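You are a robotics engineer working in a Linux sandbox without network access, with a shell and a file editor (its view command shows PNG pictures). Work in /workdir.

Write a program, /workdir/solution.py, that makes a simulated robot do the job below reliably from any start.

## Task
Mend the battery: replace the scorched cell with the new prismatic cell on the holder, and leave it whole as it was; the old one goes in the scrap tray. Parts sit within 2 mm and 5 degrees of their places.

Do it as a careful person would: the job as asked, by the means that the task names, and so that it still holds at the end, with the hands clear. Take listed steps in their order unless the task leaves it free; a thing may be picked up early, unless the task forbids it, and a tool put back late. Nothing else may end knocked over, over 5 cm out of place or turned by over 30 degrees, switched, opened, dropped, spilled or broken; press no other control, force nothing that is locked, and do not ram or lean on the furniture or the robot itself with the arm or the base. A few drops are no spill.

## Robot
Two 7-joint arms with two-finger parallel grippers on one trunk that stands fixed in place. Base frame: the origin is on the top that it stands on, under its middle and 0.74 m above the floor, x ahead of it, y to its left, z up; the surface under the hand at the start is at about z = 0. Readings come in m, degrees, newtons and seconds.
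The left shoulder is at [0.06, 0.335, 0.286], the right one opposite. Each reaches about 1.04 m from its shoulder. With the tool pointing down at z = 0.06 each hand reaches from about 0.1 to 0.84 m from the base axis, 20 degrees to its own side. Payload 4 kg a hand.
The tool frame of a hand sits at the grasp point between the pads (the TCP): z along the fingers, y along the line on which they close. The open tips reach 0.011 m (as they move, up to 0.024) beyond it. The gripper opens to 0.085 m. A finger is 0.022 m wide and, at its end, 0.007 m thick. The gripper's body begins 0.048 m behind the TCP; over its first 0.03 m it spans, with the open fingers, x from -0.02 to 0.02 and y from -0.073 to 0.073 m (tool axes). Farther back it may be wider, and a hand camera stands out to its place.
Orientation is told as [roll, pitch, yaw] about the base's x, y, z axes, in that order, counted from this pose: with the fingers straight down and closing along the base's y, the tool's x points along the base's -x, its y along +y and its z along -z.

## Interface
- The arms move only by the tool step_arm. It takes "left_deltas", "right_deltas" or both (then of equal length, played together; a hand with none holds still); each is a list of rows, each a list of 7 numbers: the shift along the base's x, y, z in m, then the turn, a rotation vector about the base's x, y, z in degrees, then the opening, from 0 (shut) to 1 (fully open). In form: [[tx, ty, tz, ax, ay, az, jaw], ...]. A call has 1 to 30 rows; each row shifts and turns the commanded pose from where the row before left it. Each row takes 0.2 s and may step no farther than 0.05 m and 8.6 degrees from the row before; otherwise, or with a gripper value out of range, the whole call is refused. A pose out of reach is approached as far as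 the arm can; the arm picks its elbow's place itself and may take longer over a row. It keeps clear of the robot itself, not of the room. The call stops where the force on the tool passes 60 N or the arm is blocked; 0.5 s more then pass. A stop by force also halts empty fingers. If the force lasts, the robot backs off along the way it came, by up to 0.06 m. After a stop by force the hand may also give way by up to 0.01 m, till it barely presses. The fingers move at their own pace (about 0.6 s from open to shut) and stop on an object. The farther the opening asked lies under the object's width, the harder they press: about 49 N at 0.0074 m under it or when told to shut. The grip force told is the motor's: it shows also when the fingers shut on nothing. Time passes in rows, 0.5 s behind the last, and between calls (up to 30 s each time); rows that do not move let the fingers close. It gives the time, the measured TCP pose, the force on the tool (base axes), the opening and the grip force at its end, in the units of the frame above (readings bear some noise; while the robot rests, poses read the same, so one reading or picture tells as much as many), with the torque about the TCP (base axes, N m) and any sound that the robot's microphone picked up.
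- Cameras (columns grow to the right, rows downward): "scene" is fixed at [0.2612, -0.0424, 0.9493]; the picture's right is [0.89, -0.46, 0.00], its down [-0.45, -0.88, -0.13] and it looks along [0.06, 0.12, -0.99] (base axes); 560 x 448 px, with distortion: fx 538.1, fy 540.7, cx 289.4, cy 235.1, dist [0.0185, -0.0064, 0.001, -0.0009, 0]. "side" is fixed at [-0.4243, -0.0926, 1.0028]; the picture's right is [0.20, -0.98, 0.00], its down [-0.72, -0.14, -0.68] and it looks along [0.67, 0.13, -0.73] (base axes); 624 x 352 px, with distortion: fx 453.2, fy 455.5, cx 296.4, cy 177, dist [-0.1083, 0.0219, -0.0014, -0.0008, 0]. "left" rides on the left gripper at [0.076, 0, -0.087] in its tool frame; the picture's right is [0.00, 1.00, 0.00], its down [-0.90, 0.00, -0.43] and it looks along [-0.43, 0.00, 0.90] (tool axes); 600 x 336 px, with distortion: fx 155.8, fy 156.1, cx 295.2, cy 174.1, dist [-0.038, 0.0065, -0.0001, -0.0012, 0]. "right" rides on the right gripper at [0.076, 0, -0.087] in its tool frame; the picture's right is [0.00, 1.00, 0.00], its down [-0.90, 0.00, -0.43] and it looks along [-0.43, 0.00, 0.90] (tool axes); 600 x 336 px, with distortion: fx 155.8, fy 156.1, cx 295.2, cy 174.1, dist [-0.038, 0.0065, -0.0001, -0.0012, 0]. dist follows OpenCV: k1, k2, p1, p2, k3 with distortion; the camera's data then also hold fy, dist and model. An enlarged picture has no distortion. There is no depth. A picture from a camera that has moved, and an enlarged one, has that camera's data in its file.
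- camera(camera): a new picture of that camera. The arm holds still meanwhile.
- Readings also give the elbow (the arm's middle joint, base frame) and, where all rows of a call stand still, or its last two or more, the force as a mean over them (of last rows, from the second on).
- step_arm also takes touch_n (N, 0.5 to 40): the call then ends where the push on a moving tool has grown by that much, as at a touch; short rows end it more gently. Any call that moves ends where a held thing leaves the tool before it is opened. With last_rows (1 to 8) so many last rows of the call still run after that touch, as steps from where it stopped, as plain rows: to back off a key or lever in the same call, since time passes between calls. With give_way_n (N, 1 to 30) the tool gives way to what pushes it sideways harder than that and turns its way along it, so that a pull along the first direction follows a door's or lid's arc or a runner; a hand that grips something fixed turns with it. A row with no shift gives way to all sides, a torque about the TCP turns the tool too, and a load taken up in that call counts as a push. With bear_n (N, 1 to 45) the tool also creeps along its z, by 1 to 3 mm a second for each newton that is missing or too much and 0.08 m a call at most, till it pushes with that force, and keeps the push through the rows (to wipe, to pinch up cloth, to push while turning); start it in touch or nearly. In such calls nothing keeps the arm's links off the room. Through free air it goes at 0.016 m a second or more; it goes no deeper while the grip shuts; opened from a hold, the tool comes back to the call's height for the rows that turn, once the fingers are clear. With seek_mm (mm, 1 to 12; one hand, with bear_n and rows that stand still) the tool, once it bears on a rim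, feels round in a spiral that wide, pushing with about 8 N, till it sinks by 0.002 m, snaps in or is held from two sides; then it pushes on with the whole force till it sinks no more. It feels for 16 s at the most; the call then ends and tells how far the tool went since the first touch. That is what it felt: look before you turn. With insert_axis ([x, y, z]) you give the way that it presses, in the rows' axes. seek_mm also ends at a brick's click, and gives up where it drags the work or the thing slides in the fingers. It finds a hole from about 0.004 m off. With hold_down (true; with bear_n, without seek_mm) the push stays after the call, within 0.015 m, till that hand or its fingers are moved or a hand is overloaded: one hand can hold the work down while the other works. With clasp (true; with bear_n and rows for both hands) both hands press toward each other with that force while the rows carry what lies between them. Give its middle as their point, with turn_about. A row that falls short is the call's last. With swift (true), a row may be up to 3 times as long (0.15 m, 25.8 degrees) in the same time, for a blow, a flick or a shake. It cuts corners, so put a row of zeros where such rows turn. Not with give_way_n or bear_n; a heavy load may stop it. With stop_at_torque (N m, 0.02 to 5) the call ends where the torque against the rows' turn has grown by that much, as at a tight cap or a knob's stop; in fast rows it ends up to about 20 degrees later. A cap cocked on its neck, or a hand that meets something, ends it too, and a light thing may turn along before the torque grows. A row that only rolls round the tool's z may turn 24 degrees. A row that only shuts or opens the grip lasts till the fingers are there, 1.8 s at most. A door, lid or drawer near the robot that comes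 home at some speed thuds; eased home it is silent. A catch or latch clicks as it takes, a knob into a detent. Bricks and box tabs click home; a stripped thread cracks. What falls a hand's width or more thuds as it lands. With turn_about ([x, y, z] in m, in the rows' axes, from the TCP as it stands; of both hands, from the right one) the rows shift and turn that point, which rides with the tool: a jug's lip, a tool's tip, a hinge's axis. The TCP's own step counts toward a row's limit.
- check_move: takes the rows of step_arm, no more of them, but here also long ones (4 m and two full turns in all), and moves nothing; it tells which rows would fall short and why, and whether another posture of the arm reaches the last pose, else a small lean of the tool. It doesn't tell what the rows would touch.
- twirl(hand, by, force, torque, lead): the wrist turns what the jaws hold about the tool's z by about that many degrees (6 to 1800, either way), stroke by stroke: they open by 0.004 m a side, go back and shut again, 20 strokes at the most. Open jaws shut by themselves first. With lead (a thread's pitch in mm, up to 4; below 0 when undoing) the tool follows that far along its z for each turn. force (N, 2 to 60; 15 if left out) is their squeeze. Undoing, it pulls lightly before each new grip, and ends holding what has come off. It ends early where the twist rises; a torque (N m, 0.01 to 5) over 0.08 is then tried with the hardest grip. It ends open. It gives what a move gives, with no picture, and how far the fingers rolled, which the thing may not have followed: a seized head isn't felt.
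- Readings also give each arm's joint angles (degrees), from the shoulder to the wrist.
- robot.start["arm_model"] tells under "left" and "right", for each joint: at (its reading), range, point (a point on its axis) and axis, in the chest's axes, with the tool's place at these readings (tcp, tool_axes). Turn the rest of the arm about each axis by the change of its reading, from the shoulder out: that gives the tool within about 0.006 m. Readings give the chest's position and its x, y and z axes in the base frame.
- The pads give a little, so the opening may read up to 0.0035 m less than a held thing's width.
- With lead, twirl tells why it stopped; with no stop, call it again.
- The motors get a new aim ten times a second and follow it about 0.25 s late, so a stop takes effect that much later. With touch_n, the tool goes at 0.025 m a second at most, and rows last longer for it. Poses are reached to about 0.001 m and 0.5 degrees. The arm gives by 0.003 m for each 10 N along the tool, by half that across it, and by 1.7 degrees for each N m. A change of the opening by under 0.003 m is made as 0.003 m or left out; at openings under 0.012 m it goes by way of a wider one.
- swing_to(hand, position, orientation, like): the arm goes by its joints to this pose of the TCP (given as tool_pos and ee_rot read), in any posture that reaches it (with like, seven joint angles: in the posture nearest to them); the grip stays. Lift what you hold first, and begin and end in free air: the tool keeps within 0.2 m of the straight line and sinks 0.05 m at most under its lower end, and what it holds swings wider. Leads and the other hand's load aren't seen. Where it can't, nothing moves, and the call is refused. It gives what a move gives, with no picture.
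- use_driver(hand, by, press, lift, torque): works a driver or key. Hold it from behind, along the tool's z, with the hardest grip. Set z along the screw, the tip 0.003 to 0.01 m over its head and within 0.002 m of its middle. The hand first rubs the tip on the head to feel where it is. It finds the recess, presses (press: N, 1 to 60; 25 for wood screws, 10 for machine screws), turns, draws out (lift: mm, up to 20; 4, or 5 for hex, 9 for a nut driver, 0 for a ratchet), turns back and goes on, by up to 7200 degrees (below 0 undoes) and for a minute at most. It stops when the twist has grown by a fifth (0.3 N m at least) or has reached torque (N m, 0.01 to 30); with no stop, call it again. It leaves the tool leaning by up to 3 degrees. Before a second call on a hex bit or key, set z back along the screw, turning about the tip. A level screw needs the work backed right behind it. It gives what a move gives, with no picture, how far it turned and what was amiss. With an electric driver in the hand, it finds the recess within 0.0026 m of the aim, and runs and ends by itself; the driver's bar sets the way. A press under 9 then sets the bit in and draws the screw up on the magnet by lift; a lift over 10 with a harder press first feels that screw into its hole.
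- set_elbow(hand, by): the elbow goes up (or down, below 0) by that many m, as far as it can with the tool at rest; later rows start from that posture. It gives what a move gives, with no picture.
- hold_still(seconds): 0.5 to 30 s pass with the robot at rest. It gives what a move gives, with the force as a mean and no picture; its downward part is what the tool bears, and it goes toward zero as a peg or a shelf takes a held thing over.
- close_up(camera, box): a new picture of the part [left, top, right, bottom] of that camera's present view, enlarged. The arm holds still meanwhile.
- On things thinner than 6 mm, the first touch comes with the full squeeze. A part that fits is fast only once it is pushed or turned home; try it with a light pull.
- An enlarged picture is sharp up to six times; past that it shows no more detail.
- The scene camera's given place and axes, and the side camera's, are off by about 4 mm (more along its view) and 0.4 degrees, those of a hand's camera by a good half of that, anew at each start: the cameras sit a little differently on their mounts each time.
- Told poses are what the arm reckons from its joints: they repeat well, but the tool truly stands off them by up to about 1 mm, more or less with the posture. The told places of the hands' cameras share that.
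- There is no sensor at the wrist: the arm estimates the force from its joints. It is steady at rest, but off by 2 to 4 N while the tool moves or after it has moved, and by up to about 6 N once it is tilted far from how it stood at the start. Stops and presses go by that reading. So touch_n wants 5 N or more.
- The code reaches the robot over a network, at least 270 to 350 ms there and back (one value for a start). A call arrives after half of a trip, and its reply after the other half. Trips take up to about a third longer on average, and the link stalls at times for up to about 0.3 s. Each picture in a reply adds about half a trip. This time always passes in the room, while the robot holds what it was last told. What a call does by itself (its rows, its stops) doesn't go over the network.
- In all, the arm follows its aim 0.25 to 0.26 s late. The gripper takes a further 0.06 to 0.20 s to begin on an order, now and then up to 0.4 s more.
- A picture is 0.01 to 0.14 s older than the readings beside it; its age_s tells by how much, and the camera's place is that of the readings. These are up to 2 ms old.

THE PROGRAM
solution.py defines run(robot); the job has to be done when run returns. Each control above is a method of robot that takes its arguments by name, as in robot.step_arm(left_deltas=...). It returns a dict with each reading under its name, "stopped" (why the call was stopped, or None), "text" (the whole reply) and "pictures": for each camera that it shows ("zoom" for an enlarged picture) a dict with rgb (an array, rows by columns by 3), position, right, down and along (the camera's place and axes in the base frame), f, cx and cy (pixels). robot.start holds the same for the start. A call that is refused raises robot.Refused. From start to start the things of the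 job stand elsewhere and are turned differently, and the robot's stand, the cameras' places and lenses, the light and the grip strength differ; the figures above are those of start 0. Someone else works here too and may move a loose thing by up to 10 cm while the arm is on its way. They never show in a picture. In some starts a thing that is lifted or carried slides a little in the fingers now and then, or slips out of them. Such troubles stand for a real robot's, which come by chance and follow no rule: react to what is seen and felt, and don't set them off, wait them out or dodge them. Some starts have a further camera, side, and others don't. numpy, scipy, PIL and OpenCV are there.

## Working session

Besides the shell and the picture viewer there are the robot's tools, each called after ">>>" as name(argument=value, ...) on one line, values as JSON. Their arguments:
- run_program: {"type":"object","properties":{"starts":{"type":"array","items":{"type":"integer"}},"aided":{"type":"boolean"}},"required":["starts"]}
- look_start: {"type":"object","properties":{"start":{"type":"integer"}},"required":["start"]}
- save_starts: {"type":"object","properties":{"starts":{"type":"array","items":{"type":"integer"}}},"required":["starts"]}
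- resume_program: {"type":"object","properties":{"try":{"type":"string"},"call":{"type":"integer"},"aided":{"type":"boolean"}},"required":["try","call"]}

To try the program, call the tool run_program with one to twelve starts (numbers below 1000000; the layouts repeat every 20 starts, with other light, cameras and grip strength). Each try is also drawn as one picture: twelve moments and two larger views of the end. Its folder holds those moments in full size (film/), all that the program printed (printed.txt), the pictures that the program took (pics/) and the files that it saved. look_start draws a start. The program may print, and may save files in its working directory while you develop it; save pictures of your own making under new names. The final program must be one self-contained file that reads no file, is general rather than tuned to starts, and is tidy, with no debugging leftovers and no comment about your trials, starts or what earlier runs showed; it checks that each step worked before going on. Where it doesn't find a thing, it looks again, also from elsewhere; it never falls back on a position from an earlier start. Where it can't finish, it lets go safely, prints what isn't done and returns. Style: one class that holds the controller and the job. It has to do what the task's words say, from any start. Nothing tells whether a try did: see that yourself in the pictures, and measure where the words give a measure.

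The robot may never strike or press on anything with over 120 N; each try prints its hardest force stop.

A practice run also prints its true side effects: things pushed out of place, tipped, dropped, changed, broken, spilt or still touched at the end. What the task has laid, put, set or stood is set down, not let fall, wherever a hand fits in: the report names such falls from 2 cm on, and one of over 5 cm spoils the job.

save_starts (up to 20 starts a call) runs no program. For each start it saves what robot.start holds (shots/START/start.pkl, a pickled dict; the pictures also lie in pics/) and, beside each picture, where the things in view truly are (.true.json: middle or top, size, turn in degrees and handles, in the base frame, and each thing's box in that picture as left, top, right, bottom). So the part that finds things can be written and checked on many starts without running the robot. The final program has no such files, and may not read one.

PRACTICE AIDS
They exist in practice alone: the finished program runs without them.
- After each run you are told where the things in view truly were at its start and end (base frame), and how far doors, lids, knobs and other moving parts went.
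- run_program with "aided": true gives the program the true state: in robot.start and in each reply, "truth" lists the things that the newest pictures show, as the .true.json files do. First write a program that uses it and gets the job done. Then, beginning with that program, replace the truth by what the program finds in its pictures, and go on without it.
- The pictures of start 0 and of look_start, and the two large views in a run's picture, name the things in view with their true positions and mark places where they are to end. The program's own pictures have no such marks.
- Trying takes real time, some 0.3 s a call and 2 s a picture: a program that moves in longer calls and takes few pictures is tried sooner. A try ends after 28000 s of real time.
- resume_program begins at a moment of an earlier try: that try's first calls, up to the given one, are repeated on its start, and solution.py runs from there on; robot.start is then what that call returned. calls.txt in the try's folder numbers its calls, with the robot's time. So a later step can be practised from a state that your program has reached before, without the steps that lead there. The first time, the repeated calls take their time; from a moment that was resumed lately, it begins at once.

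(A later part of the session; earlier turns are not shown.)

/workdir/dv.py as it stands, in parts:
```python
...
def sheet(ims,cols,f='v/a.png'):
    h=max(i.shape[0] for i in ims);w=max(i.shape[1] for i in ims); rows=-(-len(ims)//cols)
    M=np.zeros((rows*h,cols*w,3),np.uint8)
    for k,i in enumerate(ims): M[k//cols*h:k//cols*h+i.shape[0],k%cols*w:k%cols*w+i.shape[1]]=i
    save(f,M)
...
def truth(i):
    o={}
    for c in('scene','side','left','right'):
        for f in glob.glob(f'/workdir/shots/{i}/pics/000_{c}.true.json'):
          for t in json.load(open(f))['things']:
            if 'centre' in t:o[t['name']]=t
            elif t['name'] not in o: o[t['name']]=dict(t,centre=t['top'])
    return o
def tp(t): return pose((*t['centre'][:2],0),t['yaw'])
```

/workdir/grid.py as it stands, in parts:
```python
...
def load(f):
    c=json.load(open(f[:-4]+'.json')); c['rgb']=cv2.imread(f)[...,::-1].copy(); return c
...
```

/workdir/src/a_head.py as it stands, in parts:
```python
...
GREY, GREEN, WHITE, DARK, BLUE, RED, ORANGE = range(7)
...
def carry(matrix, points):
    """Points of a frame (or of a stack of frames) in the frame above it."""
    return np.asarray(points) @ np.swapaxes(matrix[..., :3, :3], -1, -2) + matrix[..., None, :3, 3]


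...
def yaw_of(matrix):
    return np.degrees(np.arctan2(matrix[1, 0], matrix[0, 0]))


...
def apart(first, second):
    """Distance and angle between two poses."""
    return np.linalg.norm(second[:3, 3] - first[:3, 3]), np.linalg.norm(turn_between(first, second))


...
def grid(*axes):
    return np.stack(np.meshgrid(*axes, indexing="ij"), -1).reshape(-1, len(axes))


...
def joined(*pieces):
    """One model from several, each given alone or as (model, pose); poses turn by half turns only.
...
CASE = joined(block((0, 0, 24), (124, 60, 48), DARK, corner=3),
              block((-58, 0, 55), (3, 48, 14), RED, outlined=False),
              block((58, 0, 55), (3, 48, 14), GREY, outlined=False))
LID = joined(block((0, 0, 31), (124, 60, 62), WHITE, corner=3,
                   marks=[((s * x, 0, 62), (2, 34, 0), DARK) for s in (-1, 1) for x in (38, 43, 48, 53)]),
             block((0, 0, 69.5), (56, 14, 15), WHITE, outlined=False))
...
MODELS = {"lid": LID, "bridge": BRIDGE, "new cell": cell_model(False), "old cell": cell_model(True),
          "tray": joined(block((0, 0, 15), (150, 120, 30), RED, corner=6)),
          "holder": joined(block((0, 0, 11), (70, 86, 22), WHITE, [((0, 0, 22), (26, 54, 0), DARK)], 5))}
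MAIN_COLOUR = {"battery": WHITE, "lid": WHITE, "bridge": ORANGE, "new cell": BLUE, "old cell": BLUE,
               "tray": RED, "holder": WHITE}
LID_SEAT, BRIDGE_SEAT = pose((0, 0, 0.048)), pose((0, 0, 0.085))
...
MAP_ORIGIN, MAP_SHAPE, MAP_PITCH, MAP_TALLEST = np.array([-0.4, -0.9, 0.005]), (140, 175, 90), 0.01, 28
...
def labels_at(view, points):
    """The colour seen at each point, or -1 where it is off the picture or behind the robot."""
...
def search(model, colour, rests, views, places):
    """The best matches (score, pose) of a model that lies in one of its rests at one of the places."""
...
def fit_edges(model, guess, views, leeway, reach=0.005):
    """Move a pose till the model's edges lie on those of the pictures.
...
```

>>> run_program(starts=[0,1,2,3,4,5,6,7,8,9])

```text
start 0: the program ran to its end; ended at 60 s after 32 calls; force stops 0; side effects: none; picture: runs/013_start0/film.png
truly, at the start (base frame, m): battery case middle [0.361, -0.012, 0.031], turned -104.0 degrees; prismatic cell middle [0.247, 0.029, 0.044], turned 110.0 degrees; battery case lid middle [0.361, -0.012, 0.087], turned -104.0 degrees; scrap tray top [0.457, 0.155, 0.004], turned 151.0 degrees; leaflet middle [0.473, -0.18, 0.133], turned -133.0 degrees; scrap tray middle [0.457, 0.155, 0.015], turned 151.0 degrees; holder middle [0.219, -0.106, 0.011], turned -135.0 degrees
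truly, at the end (base frame, m): battery case middle [0.361, -0.012, 0.031], turned -104.0 degrees; prismatic cell middle [0.247, 0.029, 0.044], turned 110.0 degrees; battery case lid middle [0.361, -0.012, 0.087], turned -104.0 degrees; scrap tray top [0.457, 0.155, 0.004], turned 151.0 degrees; leaflet middle [0.473, -0.18, 0.133], turned -133.0 degrees; seal bin middle [0.233, -0.559, 0.025], turned -135.0 degrees; scrap tray middle [0.457, 0.155, 0.015], turned 151.0 degrees; holder middle [0.219, -0.106, 0.011], turned -135.0 degrees
right [-0.00076906 -0.00229681  0.00185271]
left [-0.00114351  0.00060172  0.00333184]
12 58.8 1.213603606

start 1: the program ran to its end; ended at 69 s after 36 calls; force stops 0; side effects: none; picture: runs/013_start1/film.png
truly, at the start (base frame, m): battery case middle [0.471, -0.115, 0.031], turned -95.0 degrees; prismatic cell middle [0.32, -0.177, 0.044], turned 48.0 degrees; battery case lid middle [0.471, -0.115, 0.087], turned -95.0 degrees; scrap tray top [0.45, 0.07, 0.004], turned -90.0 degrees; scrap tray middle [0.45, 0.07, 0.015], turned -90.0 degrees; leaflet middle [0.673, -0.205, 0.133], turned -98.0 degrees; holder middle [0.43, -0.42, 0.011], turned -90.0 degrees
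truly, at the end (base frame, m): battery case middle [0.471, -0.115, 0.031], turned -95.0 degrees; prismatic cell middle [0.32, -0.177, 0.044], turned 48.0 degrees; battery case lid middle [0.471, -0.115, 0.087], turned -95.0 degrees; scrap tray top [0.45, 0.07, 0.004], turned -90.0 degrees; holder middle [0.43, -0.42, 0.011], turned -90.0 degrees
right [ 0.00291858 -0.00239819 -0.00193169]
left [0.00088669 0.0013988  0.00208761]
12 67.5 1.258391094

start 2: the program ran to its end; ended at 64 s after 32 calls; force stops 0; side effects: none; picture: runs/013_start2/film.png
truly, at the start (base frame, m): battery case middle [0.348, 0.0, 0.031], turned -91.0 degrees; prismatic cell middle [0.247, -0.091, 0.044], turned -164.0 degrees; battery case lid middle [0.348, 0.0, 0.087], turned -91.0 degrees; scrap tray top [0.509, 0.156, 0.004], turned -135.0 degrees; leaflet middle [0.53, -0.213, 0.133], turned -145.0 degrees; scrap tray middle [0.509, 0.156, 0.015], turned -135.0 degrees; holder middle [0.148, -0.177, 0.011], turned -135.0 degrees
truly, at the end (base frame, m): battery case middle [0.348, 0.0, 0.031], turned -91.0 degrees; prismatic cell middle [0.247, -0.091, 0.044], turned -164.0 degrees; battery case lid middle [0.348, 0.0, 0.087], turned -91.0 degrees; scrap tray top [0.509, 0.156, 0.004], turned -135.0 degrees; leaflet middle [0.53, -0.213, 0.133], turned -145.0 degrees; holder middle [0.148, -0.177, 0.011], turned -135.0 degrees; scrap tray middle [0.509, 0.156, 0.015], turned -135.0 degrees
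right [ 0.00140086 -0.00240436  0.00426475]
left [ 0.00031016 -0.0010008   0.0009772 ]
12 61.9 1.224536764

start 3: the program ran to its end; ended at 60 s after 35 calls; force stops 0; side effects: none; picture: runs/013_start3/film.png
truly, at the start (base frame, m): battery case middle [0.21, -0.171, 0.031], turned -110.0 degrees; prismatic cell middle [0.422, -0.383, 0.044], turned 65.0 degrees; battery case lid middle [0.21, -0.171, 0.087], turned -110.0 degrees; scrap tray top [0.35, 0.12, 0.004], turned -90.0 degrees; leaflet middle [0.567, -0.125, 0.133], turned -86.0 degrees; holder middle [0.33, -0.37, 0.011], turned -90.0 degrees; scrap tray middle [0.35, 0.12, 0.015], turned -90.0 degrees
truly, at the end (base frame, m): battery case middle [0.21, -0.171, 0.031], turned -110.0 degrees; prismatic cell middle [0.422, -0.383, 0.044], turned 65.0 degrees; battery case lid middle [0.21, -0.171, 0.087], turned -110.0 degrees; scrap tray top [0.35, 0.12, 0.004], turned -90.0 degrees; holder middle [0.33, -0.37, 0.011], turned -90.0 degrees; scrap tray middle [0.35, 0.12, 0.015], turned -90.0 degrees; leaflet middle [0.567, -0.125, 0.133], turned -86.0 degrees
right [0.00234626 0.00330253 0.00111269]
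left [-0.00115489  0.00390025  0.00055162]
12 57.9 1.245776487

start 4: the program ran to its end; ended at 60 s after 31 calls; force stops 0; side effects: none; picture: runs/013_start4/film.png
truly, at the start (base frame, m): battery case middle [0.255, -0.051, 0.031], turned -135.0 degrees; prismatic cell middle [0.179, -0.03, 0.044], turned -21.0 degrees; battery case lid middle [0.255, -0.051, 0.087], turned -135.0 degrees; scrap tray top [0.509, 0.156, 0.004], turned -135.0 degrees; leaflet middle [0.519, -0.111, 0.133], turned -135.0 degrees; scrap tray middle [0.509, 0.156, 0.015], turned -135.0 degrees
truly, at the end (base frame, m): battery case middle [0.255, -0.051, 0.031], turned -135.0 degrees; prismatic cell middle [0.179, -0.03, 0.044], turned -21.0 degrees; battery case lid middle [0.255, -0.051, 0.087], turned -135.0 degrees; scrap tray top [0.509, 0.156, 0.004], turned -135.0 degrees; leaflet middle [0.519, -0.111, 0.133], turned -135.0 degrees; holder middle [0.148, -0.177, 0.011], turned -135.0 degrees; scrap tray middle [0.509, 0.156, 0.015], turned -135.0 degrees
right [-0.00116968  0.00180019  0.00221156]
left [-0.00181483  0.00269883  0.00495231]
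12 58.7 1.227427203

start 5: the program ran to its end; ended at 55 s after 30 calls; force stops 0; side effects: none; picture: runs/013_start5/film.png
truly, at the start (base frame, m): battery case middle [0.112, -0.076, 0.031], turned -69.0 degrees; prismatic cell middle [0.198, -0.042, 0.044], turned 9.0 degrees; battery case lid middle [0.112, -0.076, 0.087], turned -69.0 degrees; scrap tray top [0.193, 0.109, 0.004], turned 22.0 degrees; leaflet middle [0.458, 0.128, 0.133], turned -73.0 degrees; seal bin middle [0.51, -0.53, 0.025], turned -90.0 degrees; holder middle [0.18, -0.22, 0.011], turned -90.0 degrees
truly, at the end (base frame, m): battery case middle [0.112, -0.076, 0.031], turned -69.0 degrees; prismatic cell middle [0.198, -0.042, 0.044], turned 9.0 degrees; battery case lid middle [0.112, -0.076, 0.087], turned -69.0 degrees; scrap tray top [0.193, 0.109, 0.004], turned 22.0 degrees; leaflet middle [0.458, 0.128, 0.133], turned -73.0 degrees; holder middle [0.18, -0.22, 0.011], turned -90.0 degrees; seal bin middle [0.51, -0.53, 0.025], turned -90.0 degrees; tag bin middle [0.51, 0.53, 0.025], turned -90.0 degrees
right [-0.00330137 -0.00139817  0.00922919]
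left [-0.0032838  -0.0006051   0.00896045]
12 53.6 1.201933528

start 6: the program ran to its end; ended at 58 s after 33 calls; force stops 0; side effects: none; picture: runs/013_start6/film.png
truly, at the start (base frame, m): battery case middle [0.352, -0.082, 0.031], turned -7.0 degrees; prismatic cell middle [0.464, -0.177, 0.044], turned 70.0 degrees; battery case lid middle [0.352, -0.082, 0.087], turned -7.0 degrees; scrap tray top [0.198, 0.085, 0.004], turned -45.0 degrees; holder middle [0.53, -0.276, 0.011], turned -45.0 degrees; leaflet middle [0.587, 0.018, 0.133], turned -48.0 degrees; scrap tray middle [0.198, 0.085, 0.015], turned -45.0 degrees
truly, at the end (base frame, m): battery case middle [0.352, -0.082, 0.031], turned -7.0 degrees; prismatic cell middle [0.464, -0.177, 0.044], turned 70.0 degrees; battery case lid middle [0.352, -0.082, 0.087], turned -7.0 degrees; scrap tray top [0.198, 0.085, 0.004], turned -45.0 degrees; tag bin middle [0.233, 0.488, 0.025], turned -45.0 degrees; holder middle [0.53, -0.276, 0.011], turned -45.0 degrees
right [-0.00082695 -0.00189584  0.00265603]
left [-0.00227023 -0.00079647  0.00196325]
12 56.5 1.318296474

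start 7: the program ran to its end; ended at 57 s after 29 calls; force stops 0; side effects: none; picture: runs/013_start7/film.png
truly, at the start (base frame, m): battery case middle [0.395, -0.094, 0.031], turned -3.0 degrees; prismatic cell middle [0.696, 0.105, 0.044], turned -17.0 degrees; battery case lid middle [0.395, -0.094, 0.087], turned -3.0 degrees; scrap tray top [0.382, 0.09, 0.004], turned 168.0 degrees; leaflet middle [0.49, 0.312, 0.133], turned -9.0 degrees; scrap tray middle [0.382, 0.09, 0.015], turned 168.0 degrees; holder middle [0.62, 0.03, 0.011], turned 0.0 degrees
truly, at the end (base frame, m): battery case middle [0.395, -0.094, 0.031], turned -3.0 degrees; prismatic cell middle [0.696, 0.105, 0.044], turned -17.0 degrees; battery case lid middle [0.395, -0.094, 0.087], turned -3.0 degrees; scrap tray top [0.382, 0.09, 0.004], turned 168.0 degrees; leaflet middle [0.49, 0.312, 0.133], turned -9.0 degrees
right [0.00030177 0.00170676 0.00679175]
left [-0.00055093  0.00079971  0.00278393]
12 55.5 1.157695729

start 8: the program ran to its end; ended at 60 s after 35 calls; force stops 0; side effects: none; picture: runs/013_start8/film.png
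truly, at the start (base frame, m): battery case middle [0.328, -0.199, 0.031], turned -101.0 degrees; prismatic cell middle [0.141, -0.175, 0.044], turned -45.0 degrees; battery case lid middle [0.328, -0.199, 0.087], turned -101.0 degrees; scrap tray top [0.3, 0.12, 0.004], turned -90.0 degrees; leaflet middle [0.505, -0.279, 0.133], turned -88.0 degrees; holder middle [0.28, -0.37, 0.011], turned -90.0 degrees; scrap tray middle [0.3, 0.12, 0.015], turned -90.0 degrees; seal bin middle [0.61, -0.68, 0.025], turned -90.0 degrees
truly, at the end (base frame, m): battery case middle [0.328, -0.199, 0.031], turned -101.0 degrees; prismatic cell middle [0.141, -0.175, 0.044], turned -45.0 degrees; battery case lid middle [0.328, -0.199, 0.087], turned -101.0 degrees; scrap tray top [0.3, 0.12, 0.004], turned -90.0 degrees; leaflet middle [0.505, -0.279, 0.133], turned -88.0 degrees; holder middle [0.28, -0.37, 0.011], turned -90.0 degrees; scrap tray middle [0.3, 0.12, 0.015], turned -90.0 degrees; tag bin middle [0.61, 0.38, 0.025], turned -90.0 degrees
right [-0.00048624 -0.00019964  0.0003221 ]
left [-0.0018359   0.00299921  0.00106655]
12 58.2 1.225619762

start 9: the program ran to its end; ended at 57 s after 32 calls; force stops 0; side effects: none; picture: runs/013_start9/film.png
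truly, at the start (base frame, m): battery case middle [0.229, -0.061, 0.031], turned -97.0 degrees; prismatic cell middle [0.232, -0.213, 0.044], turned -37.0 degrees; battery case lid middle [0.229, -0.061, 0.087], turned -97.0 degrees; scrap tray top [0.3, 0.12, 0.004], turned -90.0 degrees; leaflet middle [0.53, -0.248, 0.133], turned -89.0 degrees; holder middle [0.28, -0.37, 0.011], turned -90.0 degrees; scrap tray middle [0.3, 0.12, 0.015], turned -90.0 degrees; seal bin middle [0.61, -0.68, 0.025], turned -90.0 degrees; tag bin middle [0.61, 0.38, 0.025], turned -90.0 degrees
truly, at the end (base frame, m): battery case middle [0.229, -0.061, 0.031], turned -97.0 degrees; prismatic cell middle [0.232, -0.213, 0.044], turned -37.0 degrees; battery case lid middle [0.229, -0.061, 0.087], turned -97.0 degrees; scrap tray top [0.3, 0.12, 0.004], turned -90.0 degrees; holder middle [0.28, -0.37, 0.011], turned -90.0 degrees; leaflet middle [0.53, -0.248, 0.133], turned -89.0 degrees; scrap tray middle [0.3, 0.12, 0.015], turned -90.0 degrees; tag bin middle [0.61, 0.38, 0.025], turned -90.0 degrees
right [-0.00585161  0.0021834   0.00995395]
left [-0.00291238  0.00079646  0.00194009]
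12 55.8 1.179706139
```

>>> run_program(starts=[10,11,12,13,14,15,16,17,18,19])

```text
start 10: the program ran to its end; ended at 62 s after 31 calls; force stops 0; side effects: none; picture: runs/014_start10/film.png
truly, at the start (base frame, m): battery case middle [0.365, -0.1, 0.031], turned 24.0 degrees; prismatic cell middle [0.637, 0.092, 0.044], turned -158.0 degrees; battery case lid middle [0.365, -0.1, 0.087], turned 24.0 degrees; scrap tray top [0.337, 0.088, 0.004], turned -16.0 degrees; leaflet middle [0.404, 0.333, 0.133], turned -14.0 degrees; scrap tray middle [0.337, 0.088, 0.015], turned -16.0 degrees; holder middle [0.588, 0.051, 0.011], turned 1.0 degrees
truly, at the end (base frame, m): battery case middle [0.365, -0.1, 0.031], turned 24.0 degrees; prismatic cell middle [0.637, 0.092, 0.044], turned -158.0 degrees; battery case lid middle [0.365, -0.1, 0.087], turned 24.0 degrees; scrap tray top [0.337, 0.088, 0.004], turned -16.0 degrees; leaflet middle [0.404, 0.333, 0.133], turned -14.0 degrees
right [ 0.0015776  -0.00241937  0.00963211]
left [0.00182338 0.00059379 0.00336999]
12 60.5 1.215042958

start 11: the program ran to its end; ended at 56 s after 30 calls; force stops 0; side effects: none; picture: runs/014_start11/film.png
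truly, at the start (base frame, m): battery case middle [0.426, -0.108, 0.031], turned 22.0 degrees; prismatic cell middle [0.388, -0.235, 0.044], turned -72.0 degrees; battery case lid middle [0.426, -0.108, 0.087], turned 22.0 degrees; scrap tray top [0.198, 0.085, 0.004], turned -45.0 degrees; leaflet middle [0.572, 0.041, 0.133], turned -38.0 degrees; holder middle [0.53, -0.276, 0.011], turned -45.0 degrees; scrap tray middle [0.198, 0.085, 0.015], turned -45.0 degrees
truly, at the end (base frame, m): battery case middle [0.426, -0.108, 0.031], turned 22.0 degrees; prismatic cell middle [0.388, -0.235, 0.044], turned -72.0 degrees; battery case lid middle [0.426, -0.108, 0.087], turned 22.0 degrees; scrap tray top [0.198, 0.085, 0.004], turned -45.0 degrees; tag bin middle [0.233, 0.488, 0.025], turned -45.0 degrees; holder middle [0.53, -0.276, 0.011], turned -45.0 degrees
right [ 0.00120342 -0.00139324  0.00445218]
left [0.00123748 0.0013013  0.00695213]
12 54.1 1.187499598

start 12: the program ran to its end; ended at 60 s after 31 calls; force stops 0; side effects: none; picture: runs/014_start12/film.png
truly, at the start (base frame, m): battery case middle [0.347, -0.019, 0.031], turned -86.0 degrees; prismatic cell middle [0.246, -0.112, 0.044], turned 140.0 degrees; battery case lid middle [0.347, -0.019, 0.087], turned -86.0 degrees; scrap tray top [0.161, 0.052, 0.004], turned -32.0 degrees; leaflet middle [0.556, 0.081, 0.133], turned -42.0 degrees; holder middle [0.46, -0.134, 0.011], turned -45.0 degrees; scrap tray middle [0.161, 0.052, 0.015], turned -32.0 degrees
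truly, at the end (base frame, m): battery case middle [0.347, -0.019, 0.031], turned -86.0 degrees; prismatic cell middle [0.246, -0.112, 0.044], turned 140.0 degrees; battery case lid middle [0.347, -0.019, 0.087], turned -86.0 degrees; scrap tray top [0.161, 0.052, 0.004], turned -32.0 degrees; copper shunt middle [0.371, -0.562, 0.01], turned -48.0 degrees; holder middle [0.46, -0.134, 0.011], turned -45.0 degrees
right [-0.00415238 -0.0009001   0.00522028]
left [-0.00209043 -0.00019878  0.00066446]
12 58.0 1.256864203

start 13: the program ran to its end; ended at 63 s after 35 calls; force stops 0; side effects: none; picture: runs/014_start13/film.png
truly, at the start (base frame, m): battery case middle [0.26, -0.138, 0.031], turned -128.0 degrees; prismatic cell middle [-0.002, -0.136, 0.044], turned 138.0 degrees; battery case lid middle [0.26, -0.138, 0.087], turned -128.0 degrees; scrap tray top [0.337, 0.067, 0.004], turned -124.0 degrees; leaflet middle [0.528, -0.139, 0.133], turned -144.0 degrees; scrap tray middle [0.337, 0.067, 0.015], turned -124.0 degrees; seal bin middle [0.163, -0.559, 0.025], turned -135.0 degrees
truly, at the end (base frame, m): battery case middle [0.26, -0.138, 0.031], turned -128.0 degrees; prismatic cell middle [-0.002, -0.136, 0.044], turned 138.0 degrees; battery case lid middle [0.26, -0.138, 0.087], turned -128.0 degrees; scrap tray top [0.337, 0.067, 0.004], turned -124.0 degrees; leaflet middle [0.528, -0.139, 0.133], turned -144.0 degrees; seal bin middle [0.163, -0.559, 0.025], turned -135.0 degrees
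right [-0.00065544  0.00110418  0.00300855]
left [-0.00013207  0.00090475  0.00353494]
12 60.8 1.191254083

start 14: the program ran to its end; ended at 64 s after 37 calls; force stops 0; side effects: none; picture: runs/014_start14/film.png
truly, at the start (base frame, m): battery case middle [0.241, 0.092, 0.031], turned 154.0 degrees; prismatic cell middle [0.096, 0.013, 0.044], turned 142.0 degrees; battery case lid middle [0.241, 0.092, 0.087], turned 154.0 degrees; scrap tray top [0.509, 0.156, 0.004], turned -135.0 degrees; leaflet middle [0.585, -0.142, 0.133], turned -136.0 degrees; scrap tray middle [0.509, 0.156, 0.015], turned -135.0 degrees; holder middle [0.148, -0.177, 0.011], turned -135.0 degrees
truly, at the end (base frame, m): battery case middle [0.241, 0.092, 0.031], turned 154.0 degrees; prismatic cell middle [0.096, 0.013, 0.044], turned 142.0 degrees; battery case lid middle [0.241, 0.092, 0.087], turned 154.0 degrees; scrap tray top [0.509, 0.156, 0.004], turned -135.0 degrees; holder middle [0.148, -0.177, 0.011], turned -135.0 degrees; leaflet middle [0.585, -0.142, 0.133], turned -136.0 degrees; scrap tray middle [0.509, 0.156, 0.015], turned -135.0 degrees
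right [-0.00169296 -0.00061077  0.00750083]
left [-0.00154831  0.00298587  0.01255733]
12 62.2 1.327008577

start 15: the program ran to its end; ended at 66 s after 38 calls; force stops 0; side effects: none; picture: runs/014_start15/film.png
truly, at the start (base frame, m): battery case middle [0.242, -0.14, 0.031], turned -76.0 degrees; prismatic cell middle [0.141, -0.09, 0.044], turned -102.0 degrees; battery case lid middle [0.242, -0.14, 0.087], turned -76.0 degrees; scrap tray top [0.25, 0.17, 0.004], turned -90.0 degrees; seal bin middle [0.56, -0.63, 0.025], turned -90.0 degrees; leaflet middle [0.508, -0.111, 0.133], turned -74.0 degrees; holder middle [0.23, -0.32, 0.011], turned -90.0 degrees
truly, at the end (base frame, m): battery case middle [0.242, -0.14, 0.031], turned -76.0 degrees; prismatic cell middle [0.141, -0.09, 0.044], turned -102.0 degrees; battery case lid middle [0.242, -0.14, 0.087], turned -76.0 degrees; scrap tray top [0.25, 0.17, 0.004], turned -90.0 degrees; holder middle [0.23, -0.32, 0.011], turned -90.0 degrees; scrap tray middle [0.25, 0.17, 0.015], turned -90.0 degrees; tag bin middle [0.56, 0.43, 0.025], turned -90.0 degrees; leaflet middle [0.508, -0.111, 0.133], turned -74.0 degrees
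right [-0.00125418  0.00050089  0.00217145]
left [-0.00364423 -0.00169599  0.00463557]
12 64.4 1.253668794

start 16: the program ran to its end; ended at 62 s after 37 calls; force stops 0; side effects: none; picture: runs/014_start16/film.png
truly, at the start (base frame, m): battery case middle [0.3, 0.082, 0.031], turned -117.0 degrees; prismatic cell middle [0.116, -0.255, 0.044], turned -90.0 degrees; battery case lid middle [0.3, 0.082, 0.087], turned -117.0 degrees; scrap tray top [0.3, 0.27, 0.004], turned -90.0 degrees; tag bin middle [0.61, 0.53, 0.025], turned -90.0 degrees; leaflet middle [0.527, -0.103, 0.133], turned -80.0 degrees; scrap tray middle [0.3, 0.27, 0.015], turned -90.0 degrees; holder middle [0.28, -0.22, 0.011], turned -90.0 degrees
truly, at the end (base frame, m): battery case middle [0.3, 0.082, 0.031], turned -117.0 degrees; prismatic cell middle [0.116, -0.255, 0.044], turned -90.0 degrees; battery case lid middle [0.3, 0.082, 0.087], turned -117.0 degrees; scrap tray top [0.3, 0.27, 0.004], turned -90.0 degrees; scrap tray middle [0.3, 0.27, 0.015], turned -90.0 degrees; holder middle [0.28, -0.22, 0.011], turned -90.0 degrees; leaflet middle [0.527, -0.103, 0.133], turned -80.0 degrees
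right [ 1.57306500e-03 -9.73590193e-05  1.58071748e-03]
left [-0.00140196 -0.00020124  0.00154732]
12 60.9 1.225421093

start 17: the program ran to its end; ended at 64 s after 37 calls; force stops 0; side effects: none; picture: runs/014_start17/film.png
truly, at the start (base frame, m): battery case middle [0.231, -0.146, 0.031], turned -136.0 degrees; prismatic cell middle [0.38, -0.299, 0.044], turned 13.0 degrees; battery case lid middle [0.231, -0.146, 0.087], turned -136.0 degrees; scrap tray top [0.3, 0.12, 0.004], turned -90.0 degrees; leaflet middle [0.539, -0.041, 0.133], turned -90.0 degrees; seal bin middle [0.61, -0.68, 0.025], turned -90.0 degrees; holder middle [0.28, -0.37, 0.011], turned -90.0 degrees; scrap tray middle [0.3, 0.12, 0.015], turned -90.0 degrees
truly, at the end (base frame, m): battery case middle [0.231, -0.146, 0.031], turned -136.0 degrees; prismatic cell middle [0.38, -0.299, 0.044], turned 13.0 degrees; battery case lid middle [0.231, -0.146, 0.087], turned -136.0 degrees; scrap tray top [0.3, 0.12, 0.004], turned -90.0 degrees; holder middle [0.28, -0.37, 0.011], turned -90.0 degrees; scrap tray middle [0.3, 0.12, 0.015], turned -90.0 degrees; tag bin middle [0.61, 0.38, 0.025], turned -90.0 degrees
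right [-0.00305697  0.00050784  0.0040801 ]
left [-0.00185426  0.00070351  0.00132927]
12 62.2 1.240954488

start 18: the program ran to its end; ended at 66 s after 37 calls; force stops 0; side effects: none; picture: runs/014_start18/film.png
truly, at the start (base frame, m): battery case middle [0.255, -0.185, 0.031], turned -16.0 degrees; prismatic cell middle [0.059, -0.174, 0.044], turned 97.0 degrees; battery case lid middle [0.255, -0.185, 0.087], turned -16.0 degrees; scrap tray top [0.25, 0.12, 0.004], turned -90.0 degrees; leaflet middle [0.508, -0.065, 0.133], turned -104.0 degrees; holder middle [0.23, -0.37, 0.011], turned -90.0 degrees; seal bin middle [0.56, -0.68, 0.025], turned -90.0 degrees; scrap tray middle [0.25, 0.12, 0.015], turned -90.0 degrees
truly, at the end (base frame, m): battery case middle [0.255, -0.185, 0.031], turned -16.0 degrees; prismatic cell middle [0.059, -0.174, 0.044], turned 97.0 degrees; battery case lid middle [0.255, -0.185, 0.087], turned -16.0 degrees; scrap tray top [0.25, 0.12, 0.004], turned -90.0 degrees; holder middle [0.23, -0.37, 0.011], turned -90.0 degrees; tag bin middle [0.56, 0.38, 0.025], turned -90.0 degrees; scrap tray middle [0.25, 0.12, 0.015], turned -90.0 degrees; leaflet middle [0.508, -0.065, 0.133], turned -104.0 degrees
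right [-0.00228082  0.00040302  0.00362028]
left [-0.00218357  0.00100299  0.00505099]
12 63.7 1.279728395

start 19: the program ran to its end; ended at 64 s after 35 calls; force stops 0; side effects: none; picture: runs/014_start19/film.png
truly, at the start (base frame, m): battery case middle [0.25, 0.073, 0.031], turned -127.0 degrees; prismatic cell middle [0.223, -0.083, 0.044], turned -92.0 degrees; battery case lid middle [0.25, 0.073, 0.087], turned -127.0 degrees; scrap tray top [0.391, -0.002, 0.004], turned 21.0 degrees; leaflet middle [0.55, -0.2, 0.133], turned -120.0 degrees; scrap tray middle [0.391, -0.002, 0.015], turned 21.0 degrees; holder middle [0.148, -0.177, 0.011], turned -135.0 degrees
truly, at the end (base frame, m): battery case middle [0.25, 0.073, 0.031], turned -127.0 degrees; prismatic cell middle [0.223, -0.083, 0.044], turned -92.0 degrees; battery case lid middle [0.25, 0.073, 0.087], turned -127.0 degrees; scrap tray top [0.391, -0.002, 0.004], turned 21.0 degrees; leaflet middle [0.55, -0.2, 0.133], turned -120.0 degrees; holder middle [0.148, -0.177, 0.011], turned -135.0 degrees
right [ 3.019420e-03 -5.400000e-06  2.266105e-03]
left [0.00266823 0.00219866 0.00625681]
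12 62.0 1.219903416
```

```bash
cd /workdir; cat >> dv.py <<'E'
def survey(i):
    f=sorted(glob.glob(f'/workdir/runs/*_start{i}/survey.pkl'))[-1]; d=pickle.load(open(f,'rb'))
    for v in d['views']: v['rgb']=v['smooth']; v['smooth']=v['smooth'].astype(np.float32); v['cover']=v['cover'].astype(np.float32)
    return d
def rect(im,T,size,sc,col):
    P=carry(T,np.array([[-1,-1,0],[1,-1,0],[1,1,0],[-1,1,0]])*np.array(size)/2)
    cv2.polylines(im,[np.rint(((P[:,:2]-MAP_ORIGIN[:2])/MAP_PITCH+.5)[:,::-1]*sc).astype(np.int32)],True,col,1)
E
cat > t.py <<'E'
from dv import *
d=survey(8)
ims=[]
for v in d['views']:
    im=v['rgb'].copy(); im[v['cover']<9]//=3; im[v['labels']==GREEN]=(0,255,0); ims.append(cv2.resize(im,None,fx=.75,fy=.75))
sheet(ims,4,'v/b.png')
ims=[]
for i in range(20):
    d=survey(i); t=time.time()
    cells=MAP_ORIGIN+MAP_PITCH*grid(*map(np.arange,MAP_SHAPE[:2]),np.arange(MAP_TALLEST))
    free=np.zeros(len(cells),bool)
    for v in d['views']:
        w=dict(v,labels=cv2.erode((v['labels']==GREEN).astype(np.uint8),np.ones((3,3))))
        free[~free]=labels_at(w,cells[~free])==1
    free=free.reshape(*MAP_SHAPE[:2],-1)
    h=np.where(free.any(2),free.argmax(2),MAP_TALLEST)
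    h2=MAP_TALLEST-np.where((~free).any(2),(~free)[...,::-1].argmax(2),MAP_TALLEST)
    im=cv2.applyColorMap((h*9).astype(np.uint8),cv2.COLORMAP_TURBO)[...,::-1].copy(); im[(h==0)&(h2>0)]=90
    im=cv2.resize(im,None,fx=2.2,fy=2.2,interpolation=cv2.INTER_NEAREST)
    for n,t_ in truth(i).items(): rect(im,tp(t_),(*t_['size'][:2],0),2.2,(255,255,255))
    cv2.putText(im,str(i),(5,22),0,.8,(255,255,0),2); ims.append(im)
print(time.time()-t)
sheet(ims,5)
E
python3 t.py
```

```text
0.34430456161499023
```

View /workdir/v/a.png

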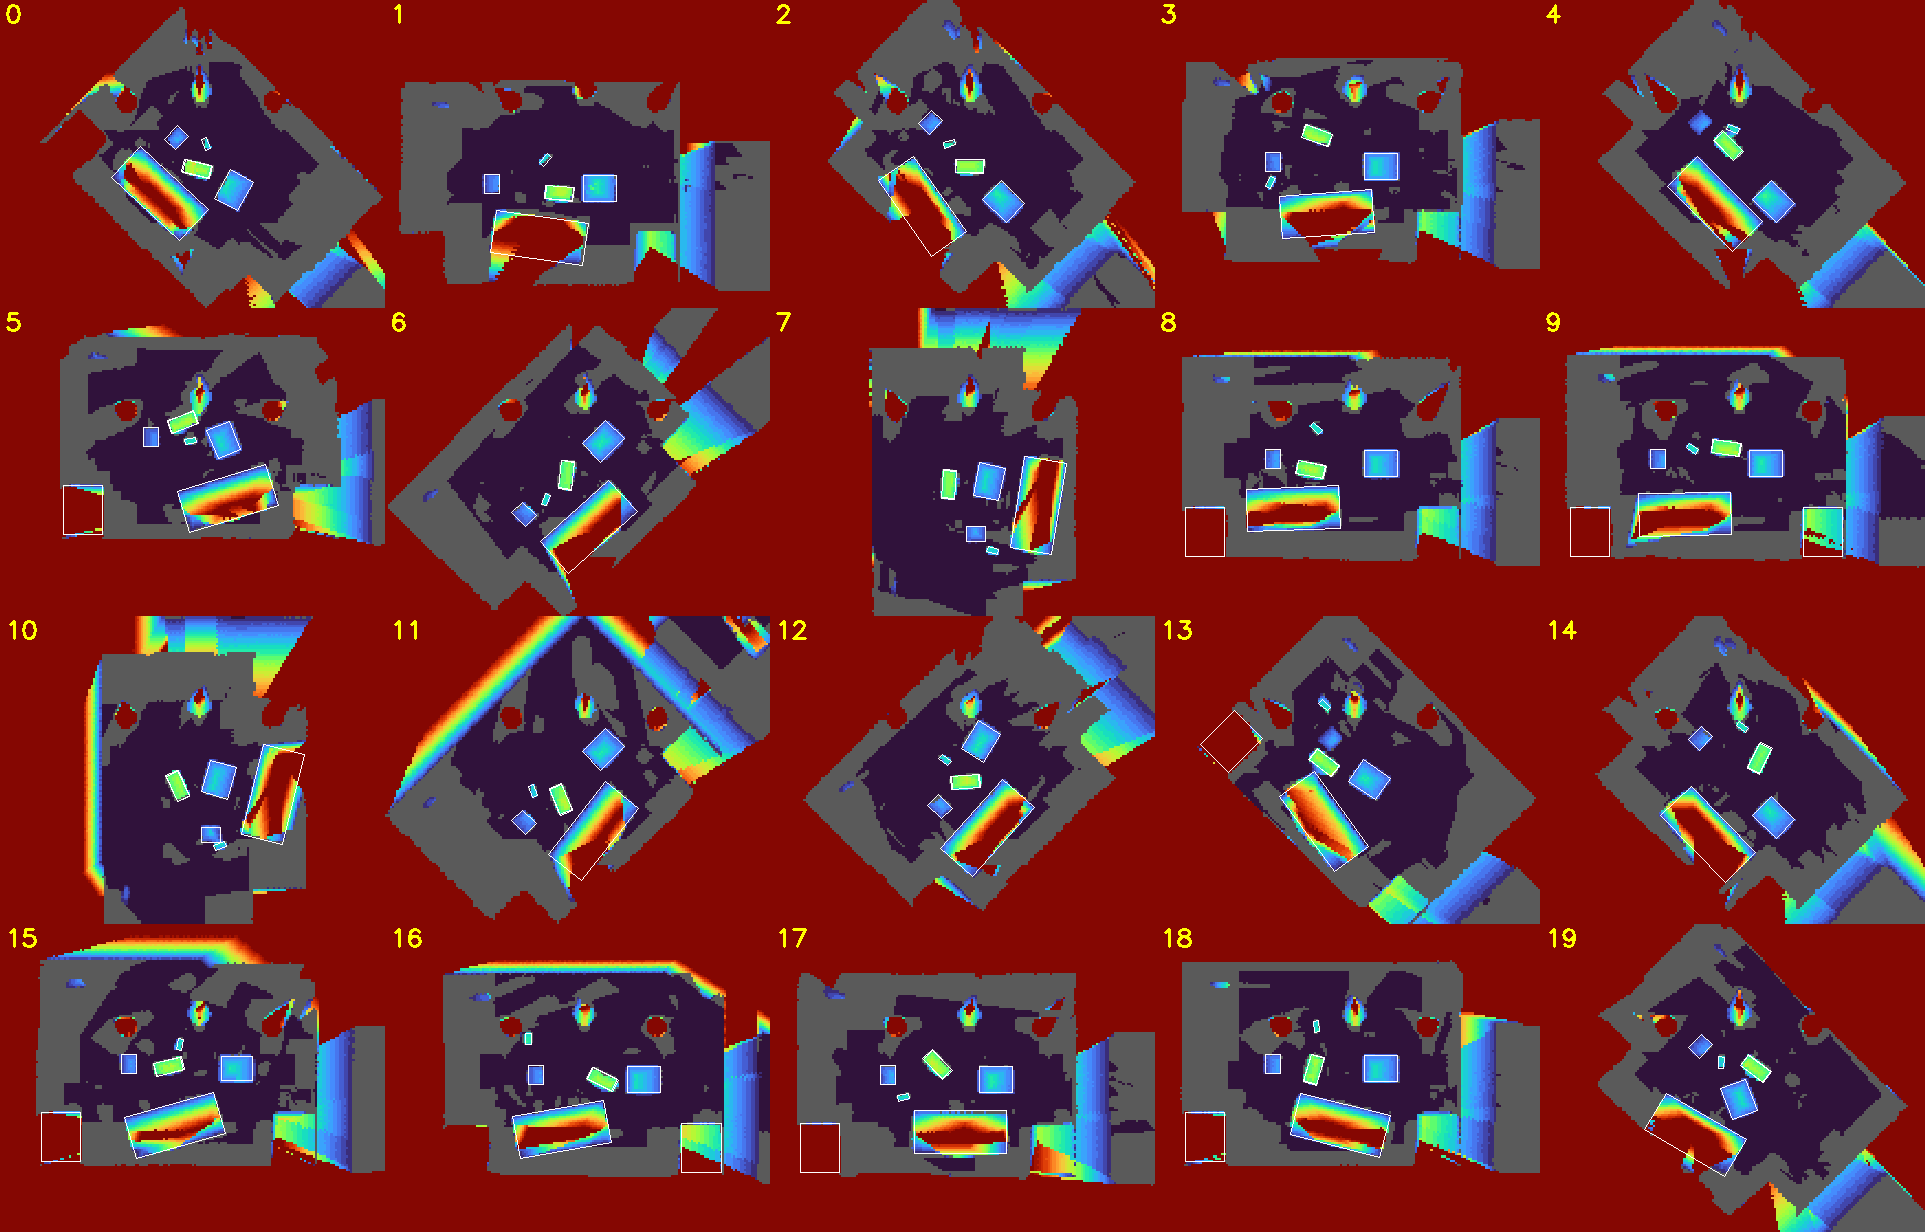

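View /workdir/v/b.png

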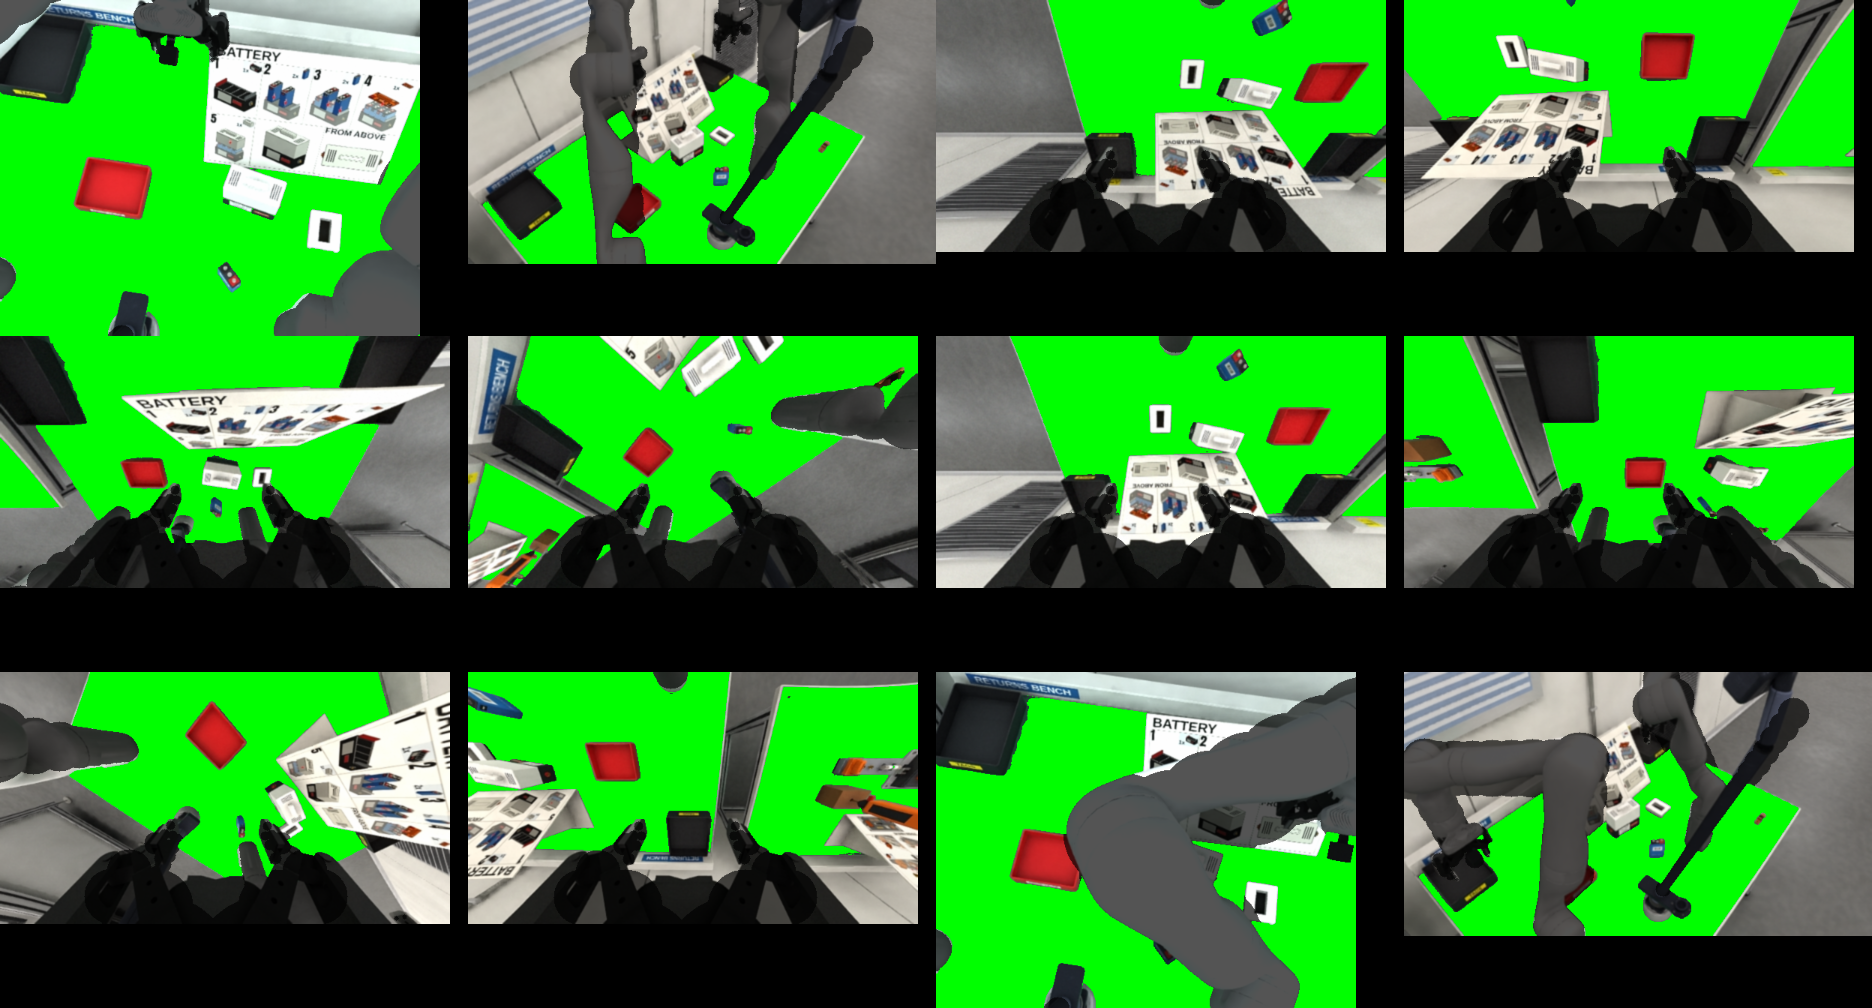

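```bash
cd /workdir; cat > t.py <<'E'
from dv import *
BAT=joined(CASE,(LID,LID_SEAT))
for i in range(20):
    d=survey(i); tr=truth(i); out=[]; t=time.time()
    places=grid(np.arange(-.15,.8,.01),np.arange(-.62,.62,.01))
    for n,m,tn,sym in(('battery',BAT,'battery case',180),('new cell',MODELS['new cell'],'prismatic cell',360),('tray',MODELS['tray'],'scrap tray',180),('holder',MODELS['holder'],'holder',180)):
        r=search(m,MAIN_COLOUR[n],[np.eye(4)],d['views'],places)
        if not r: out.append(n+' none'); continue
        sc,T=r[0]; other=max([s for s,U in r if apart(T,U)[0]>.04],default=-1)
        U=tp(tr[tn]) if tn in tr else T
        out.append('%s %.2f/%.2f d%.0f a%.0f'%(n[:4],sc,other,1000*apart(T,U)[0],(yaw_of(T)-yaw_of(U)+sym/2)%sym-sym/2))
        if n=='battery':
            vs=d['views'][-8:-2] if len(d['views'])==12 else d['views'][-7:-1]
            F,sh=fit_edges(m,T,vs,(.01,.01,.01,1,1,5)); out.append('fit %s %.2f'%(((F-U)[:3,3]*1000).round(1),sh))
    print(i,' | '.join(out),'%.1fs'%(time.time()-t))
E
python3 t.py
```

```text
0 batt 0.42/0.11 d2 a2 | fit [ 1.9 -0.7 -5. ] 0.19 | new  0.12/-0.17 d1 a-6 | tray 0.35/-1.00 d1 a-1 | hold 0.28/0.11 d2 a-1 21.2s
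1 batt 0.35/0.04 d1 a-1 | fit [ 1.   0.8 -4.9] 0.16 | new  0.16/-0.22 d1 a-2 | tray 0.40/-1.00 d3 a-2 | hold 0.28/-0.12 d0 a2 14.9s
2 batt 0.47/0.10 d2 a1 | fit [ 0.3  1.5 -3.5] 0.19 | new  0.18/-0.18 d1 a-6 | tray 0.31/-1.00 d3 a-1 | hold 0.26/0.15 d5 a3 20.1s
3 batt 0.53/0.02 d1 a2 | fit [-0.7 -0.  -7.7] 0.20 | new  0.30/-0.17 d1 a-3 | tray 0.41/-1.00 d0 a-2 | hold 0.39/-0.19 d2 a2 19.5s
4 batt 0.47/0.22 d1 a1 | fit [-0.7  1.  -4.7] 0.22 | new  0.17/-0.11 d1 a1 | tray 0.41/-1.00 d4 a-1 | hold 0.36/0.18 d0 a0 19.0s
5 batt 0.44/0.07 d4 a-1 | fit [-0.6  0.9 -7.3] 0.17 | new  0.16/-0.15 d3 a-7 | tray 0.37/-1.00 d5 a0 | hold 0.27/0.15 d0 a2 25.8s
6 batt 0.49/0.08 d0 a-1 | fit [ 0.6 -0.4 -3.8] 0.19 | new  0.17/-0.08 d1 a0 | tray 0.36/-1.00 d3 a-1 | hold 0.33/0.18 d2 a1 20.6s
7 batt 0.41/0.10 d2 a-1 | fit [-0.9 -3.4 -2.2] 0.11 | new  0.20/-0.07 d4 a-5 | tray 0.40/-1.00 d3 a0 | hold 0.37/-0.13 d2 a2 20.5s
8 batt 0.45/0.08 d1 a-1 | fit [ 0.4 -0.5 -4.3] 0.24 | new  0.35/-0.11 d1 a-1 | tray 0.46/-1.00 d0 a-0 | hold 0.27/-0.24 d2 a-0 20.4s
9 batt 0.49/0.07 d3 a1 | fit [-0.5  1.7 -6.5] 0.21 | new  0.22/-0.09 d1 a1 | tray 0.41/-1.00 d2 a-2 | hold 0.30/0.04 d2 a-0 19.9s
10 batt 0.47/0.02 d1 a-0 | fit [-1.5 -1.2 -5.7] 0.18 | new  0.13/-0.10 d7 a6 | tray 0.39/-1.00 d1 a0 | hold 0.29/-0.14 d4 a1 20.2s
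11 batt 0.35/-0.02 d4 a2 | fit [-0.2  0.2 -6.4] 0.16 | new  0.01/-0.15 d4 a-2 | tray 0.34/-1.00 d4 a-1 | hold 0.18/0.12 d6 a3 19.7s
12 batt 0.42/-0.15 d1 a2 | fit [-1.2  0.7 -4.8] 0.12 | new  0.10/-0.10 d3 a0 | tray 0.32/-1.00 d4 a-2 | hold 0.27/-0.01 d4 a-1 20.8s
13 batt 0.41/0.31 d0 a0 | fit [-1.2  0.2 -3.6] 0.15 | new  0.10/-0.17 d6 a-4 | tray 0.39/-1.00 d3 a-0 | hold 0.28/-0.23 d0 a0 19.1s
14 batt 0.48/0.19 d1 a0 | fit [ 0.9  3.5 -5.6] 0.15 | new  0.19/-0.17 d4 a4 | tray 0.35/-1.00 d5 a-1 | hold 0.32/0.30 d4 a1 19.9s
15 batt 0.50/0.04 d2 a0 | fit [-1.   0.9 -5. ] 0.22 | new  0.12/-0.15 d1 a-4 | tray 0.39/-1.00 d4 a-2 | hold 0.37/0.24 d678 a70 22.3s
16 batt 0.43/0.08 d2 a1 | fit [ 1.1  0.8 -5.2] 0.18 | new  0.22/-0.12 d4 a2 | tray 0.35/-1.00 d4 a-2 | hold 0.30/-0.23 d2 a2 18.0s
17 batt 0.49/-0.13 d2 a0 | fit [ 0.9 -0.2 -5.6] 0.17 | new  0.18/-0.15 d1 a-1 | tray 0.39/-1.00 d2 a-0 | hold 0.32/-0.07 d0 a-2 20.1s
18 batt 0.50/0.03 d1 a0 | fit [-0.6 -0.3 -6.7] 0.20 | new  0.07/-0.20 d1 a-175 | tray 0.42/-1.00 d3 a-0 | hold 0.29/-0.26 d3 a0 22.8s
19 batt 0.44/0.12 d2 a-1 | fit [-3.9  0.4 -4.2] 0.09 | new  0.16/-0.16 d3 a-2 | tray 0.39/-1.00 d2 a-1 | hold 0.30/0.06 d2 a1 19.7s
```

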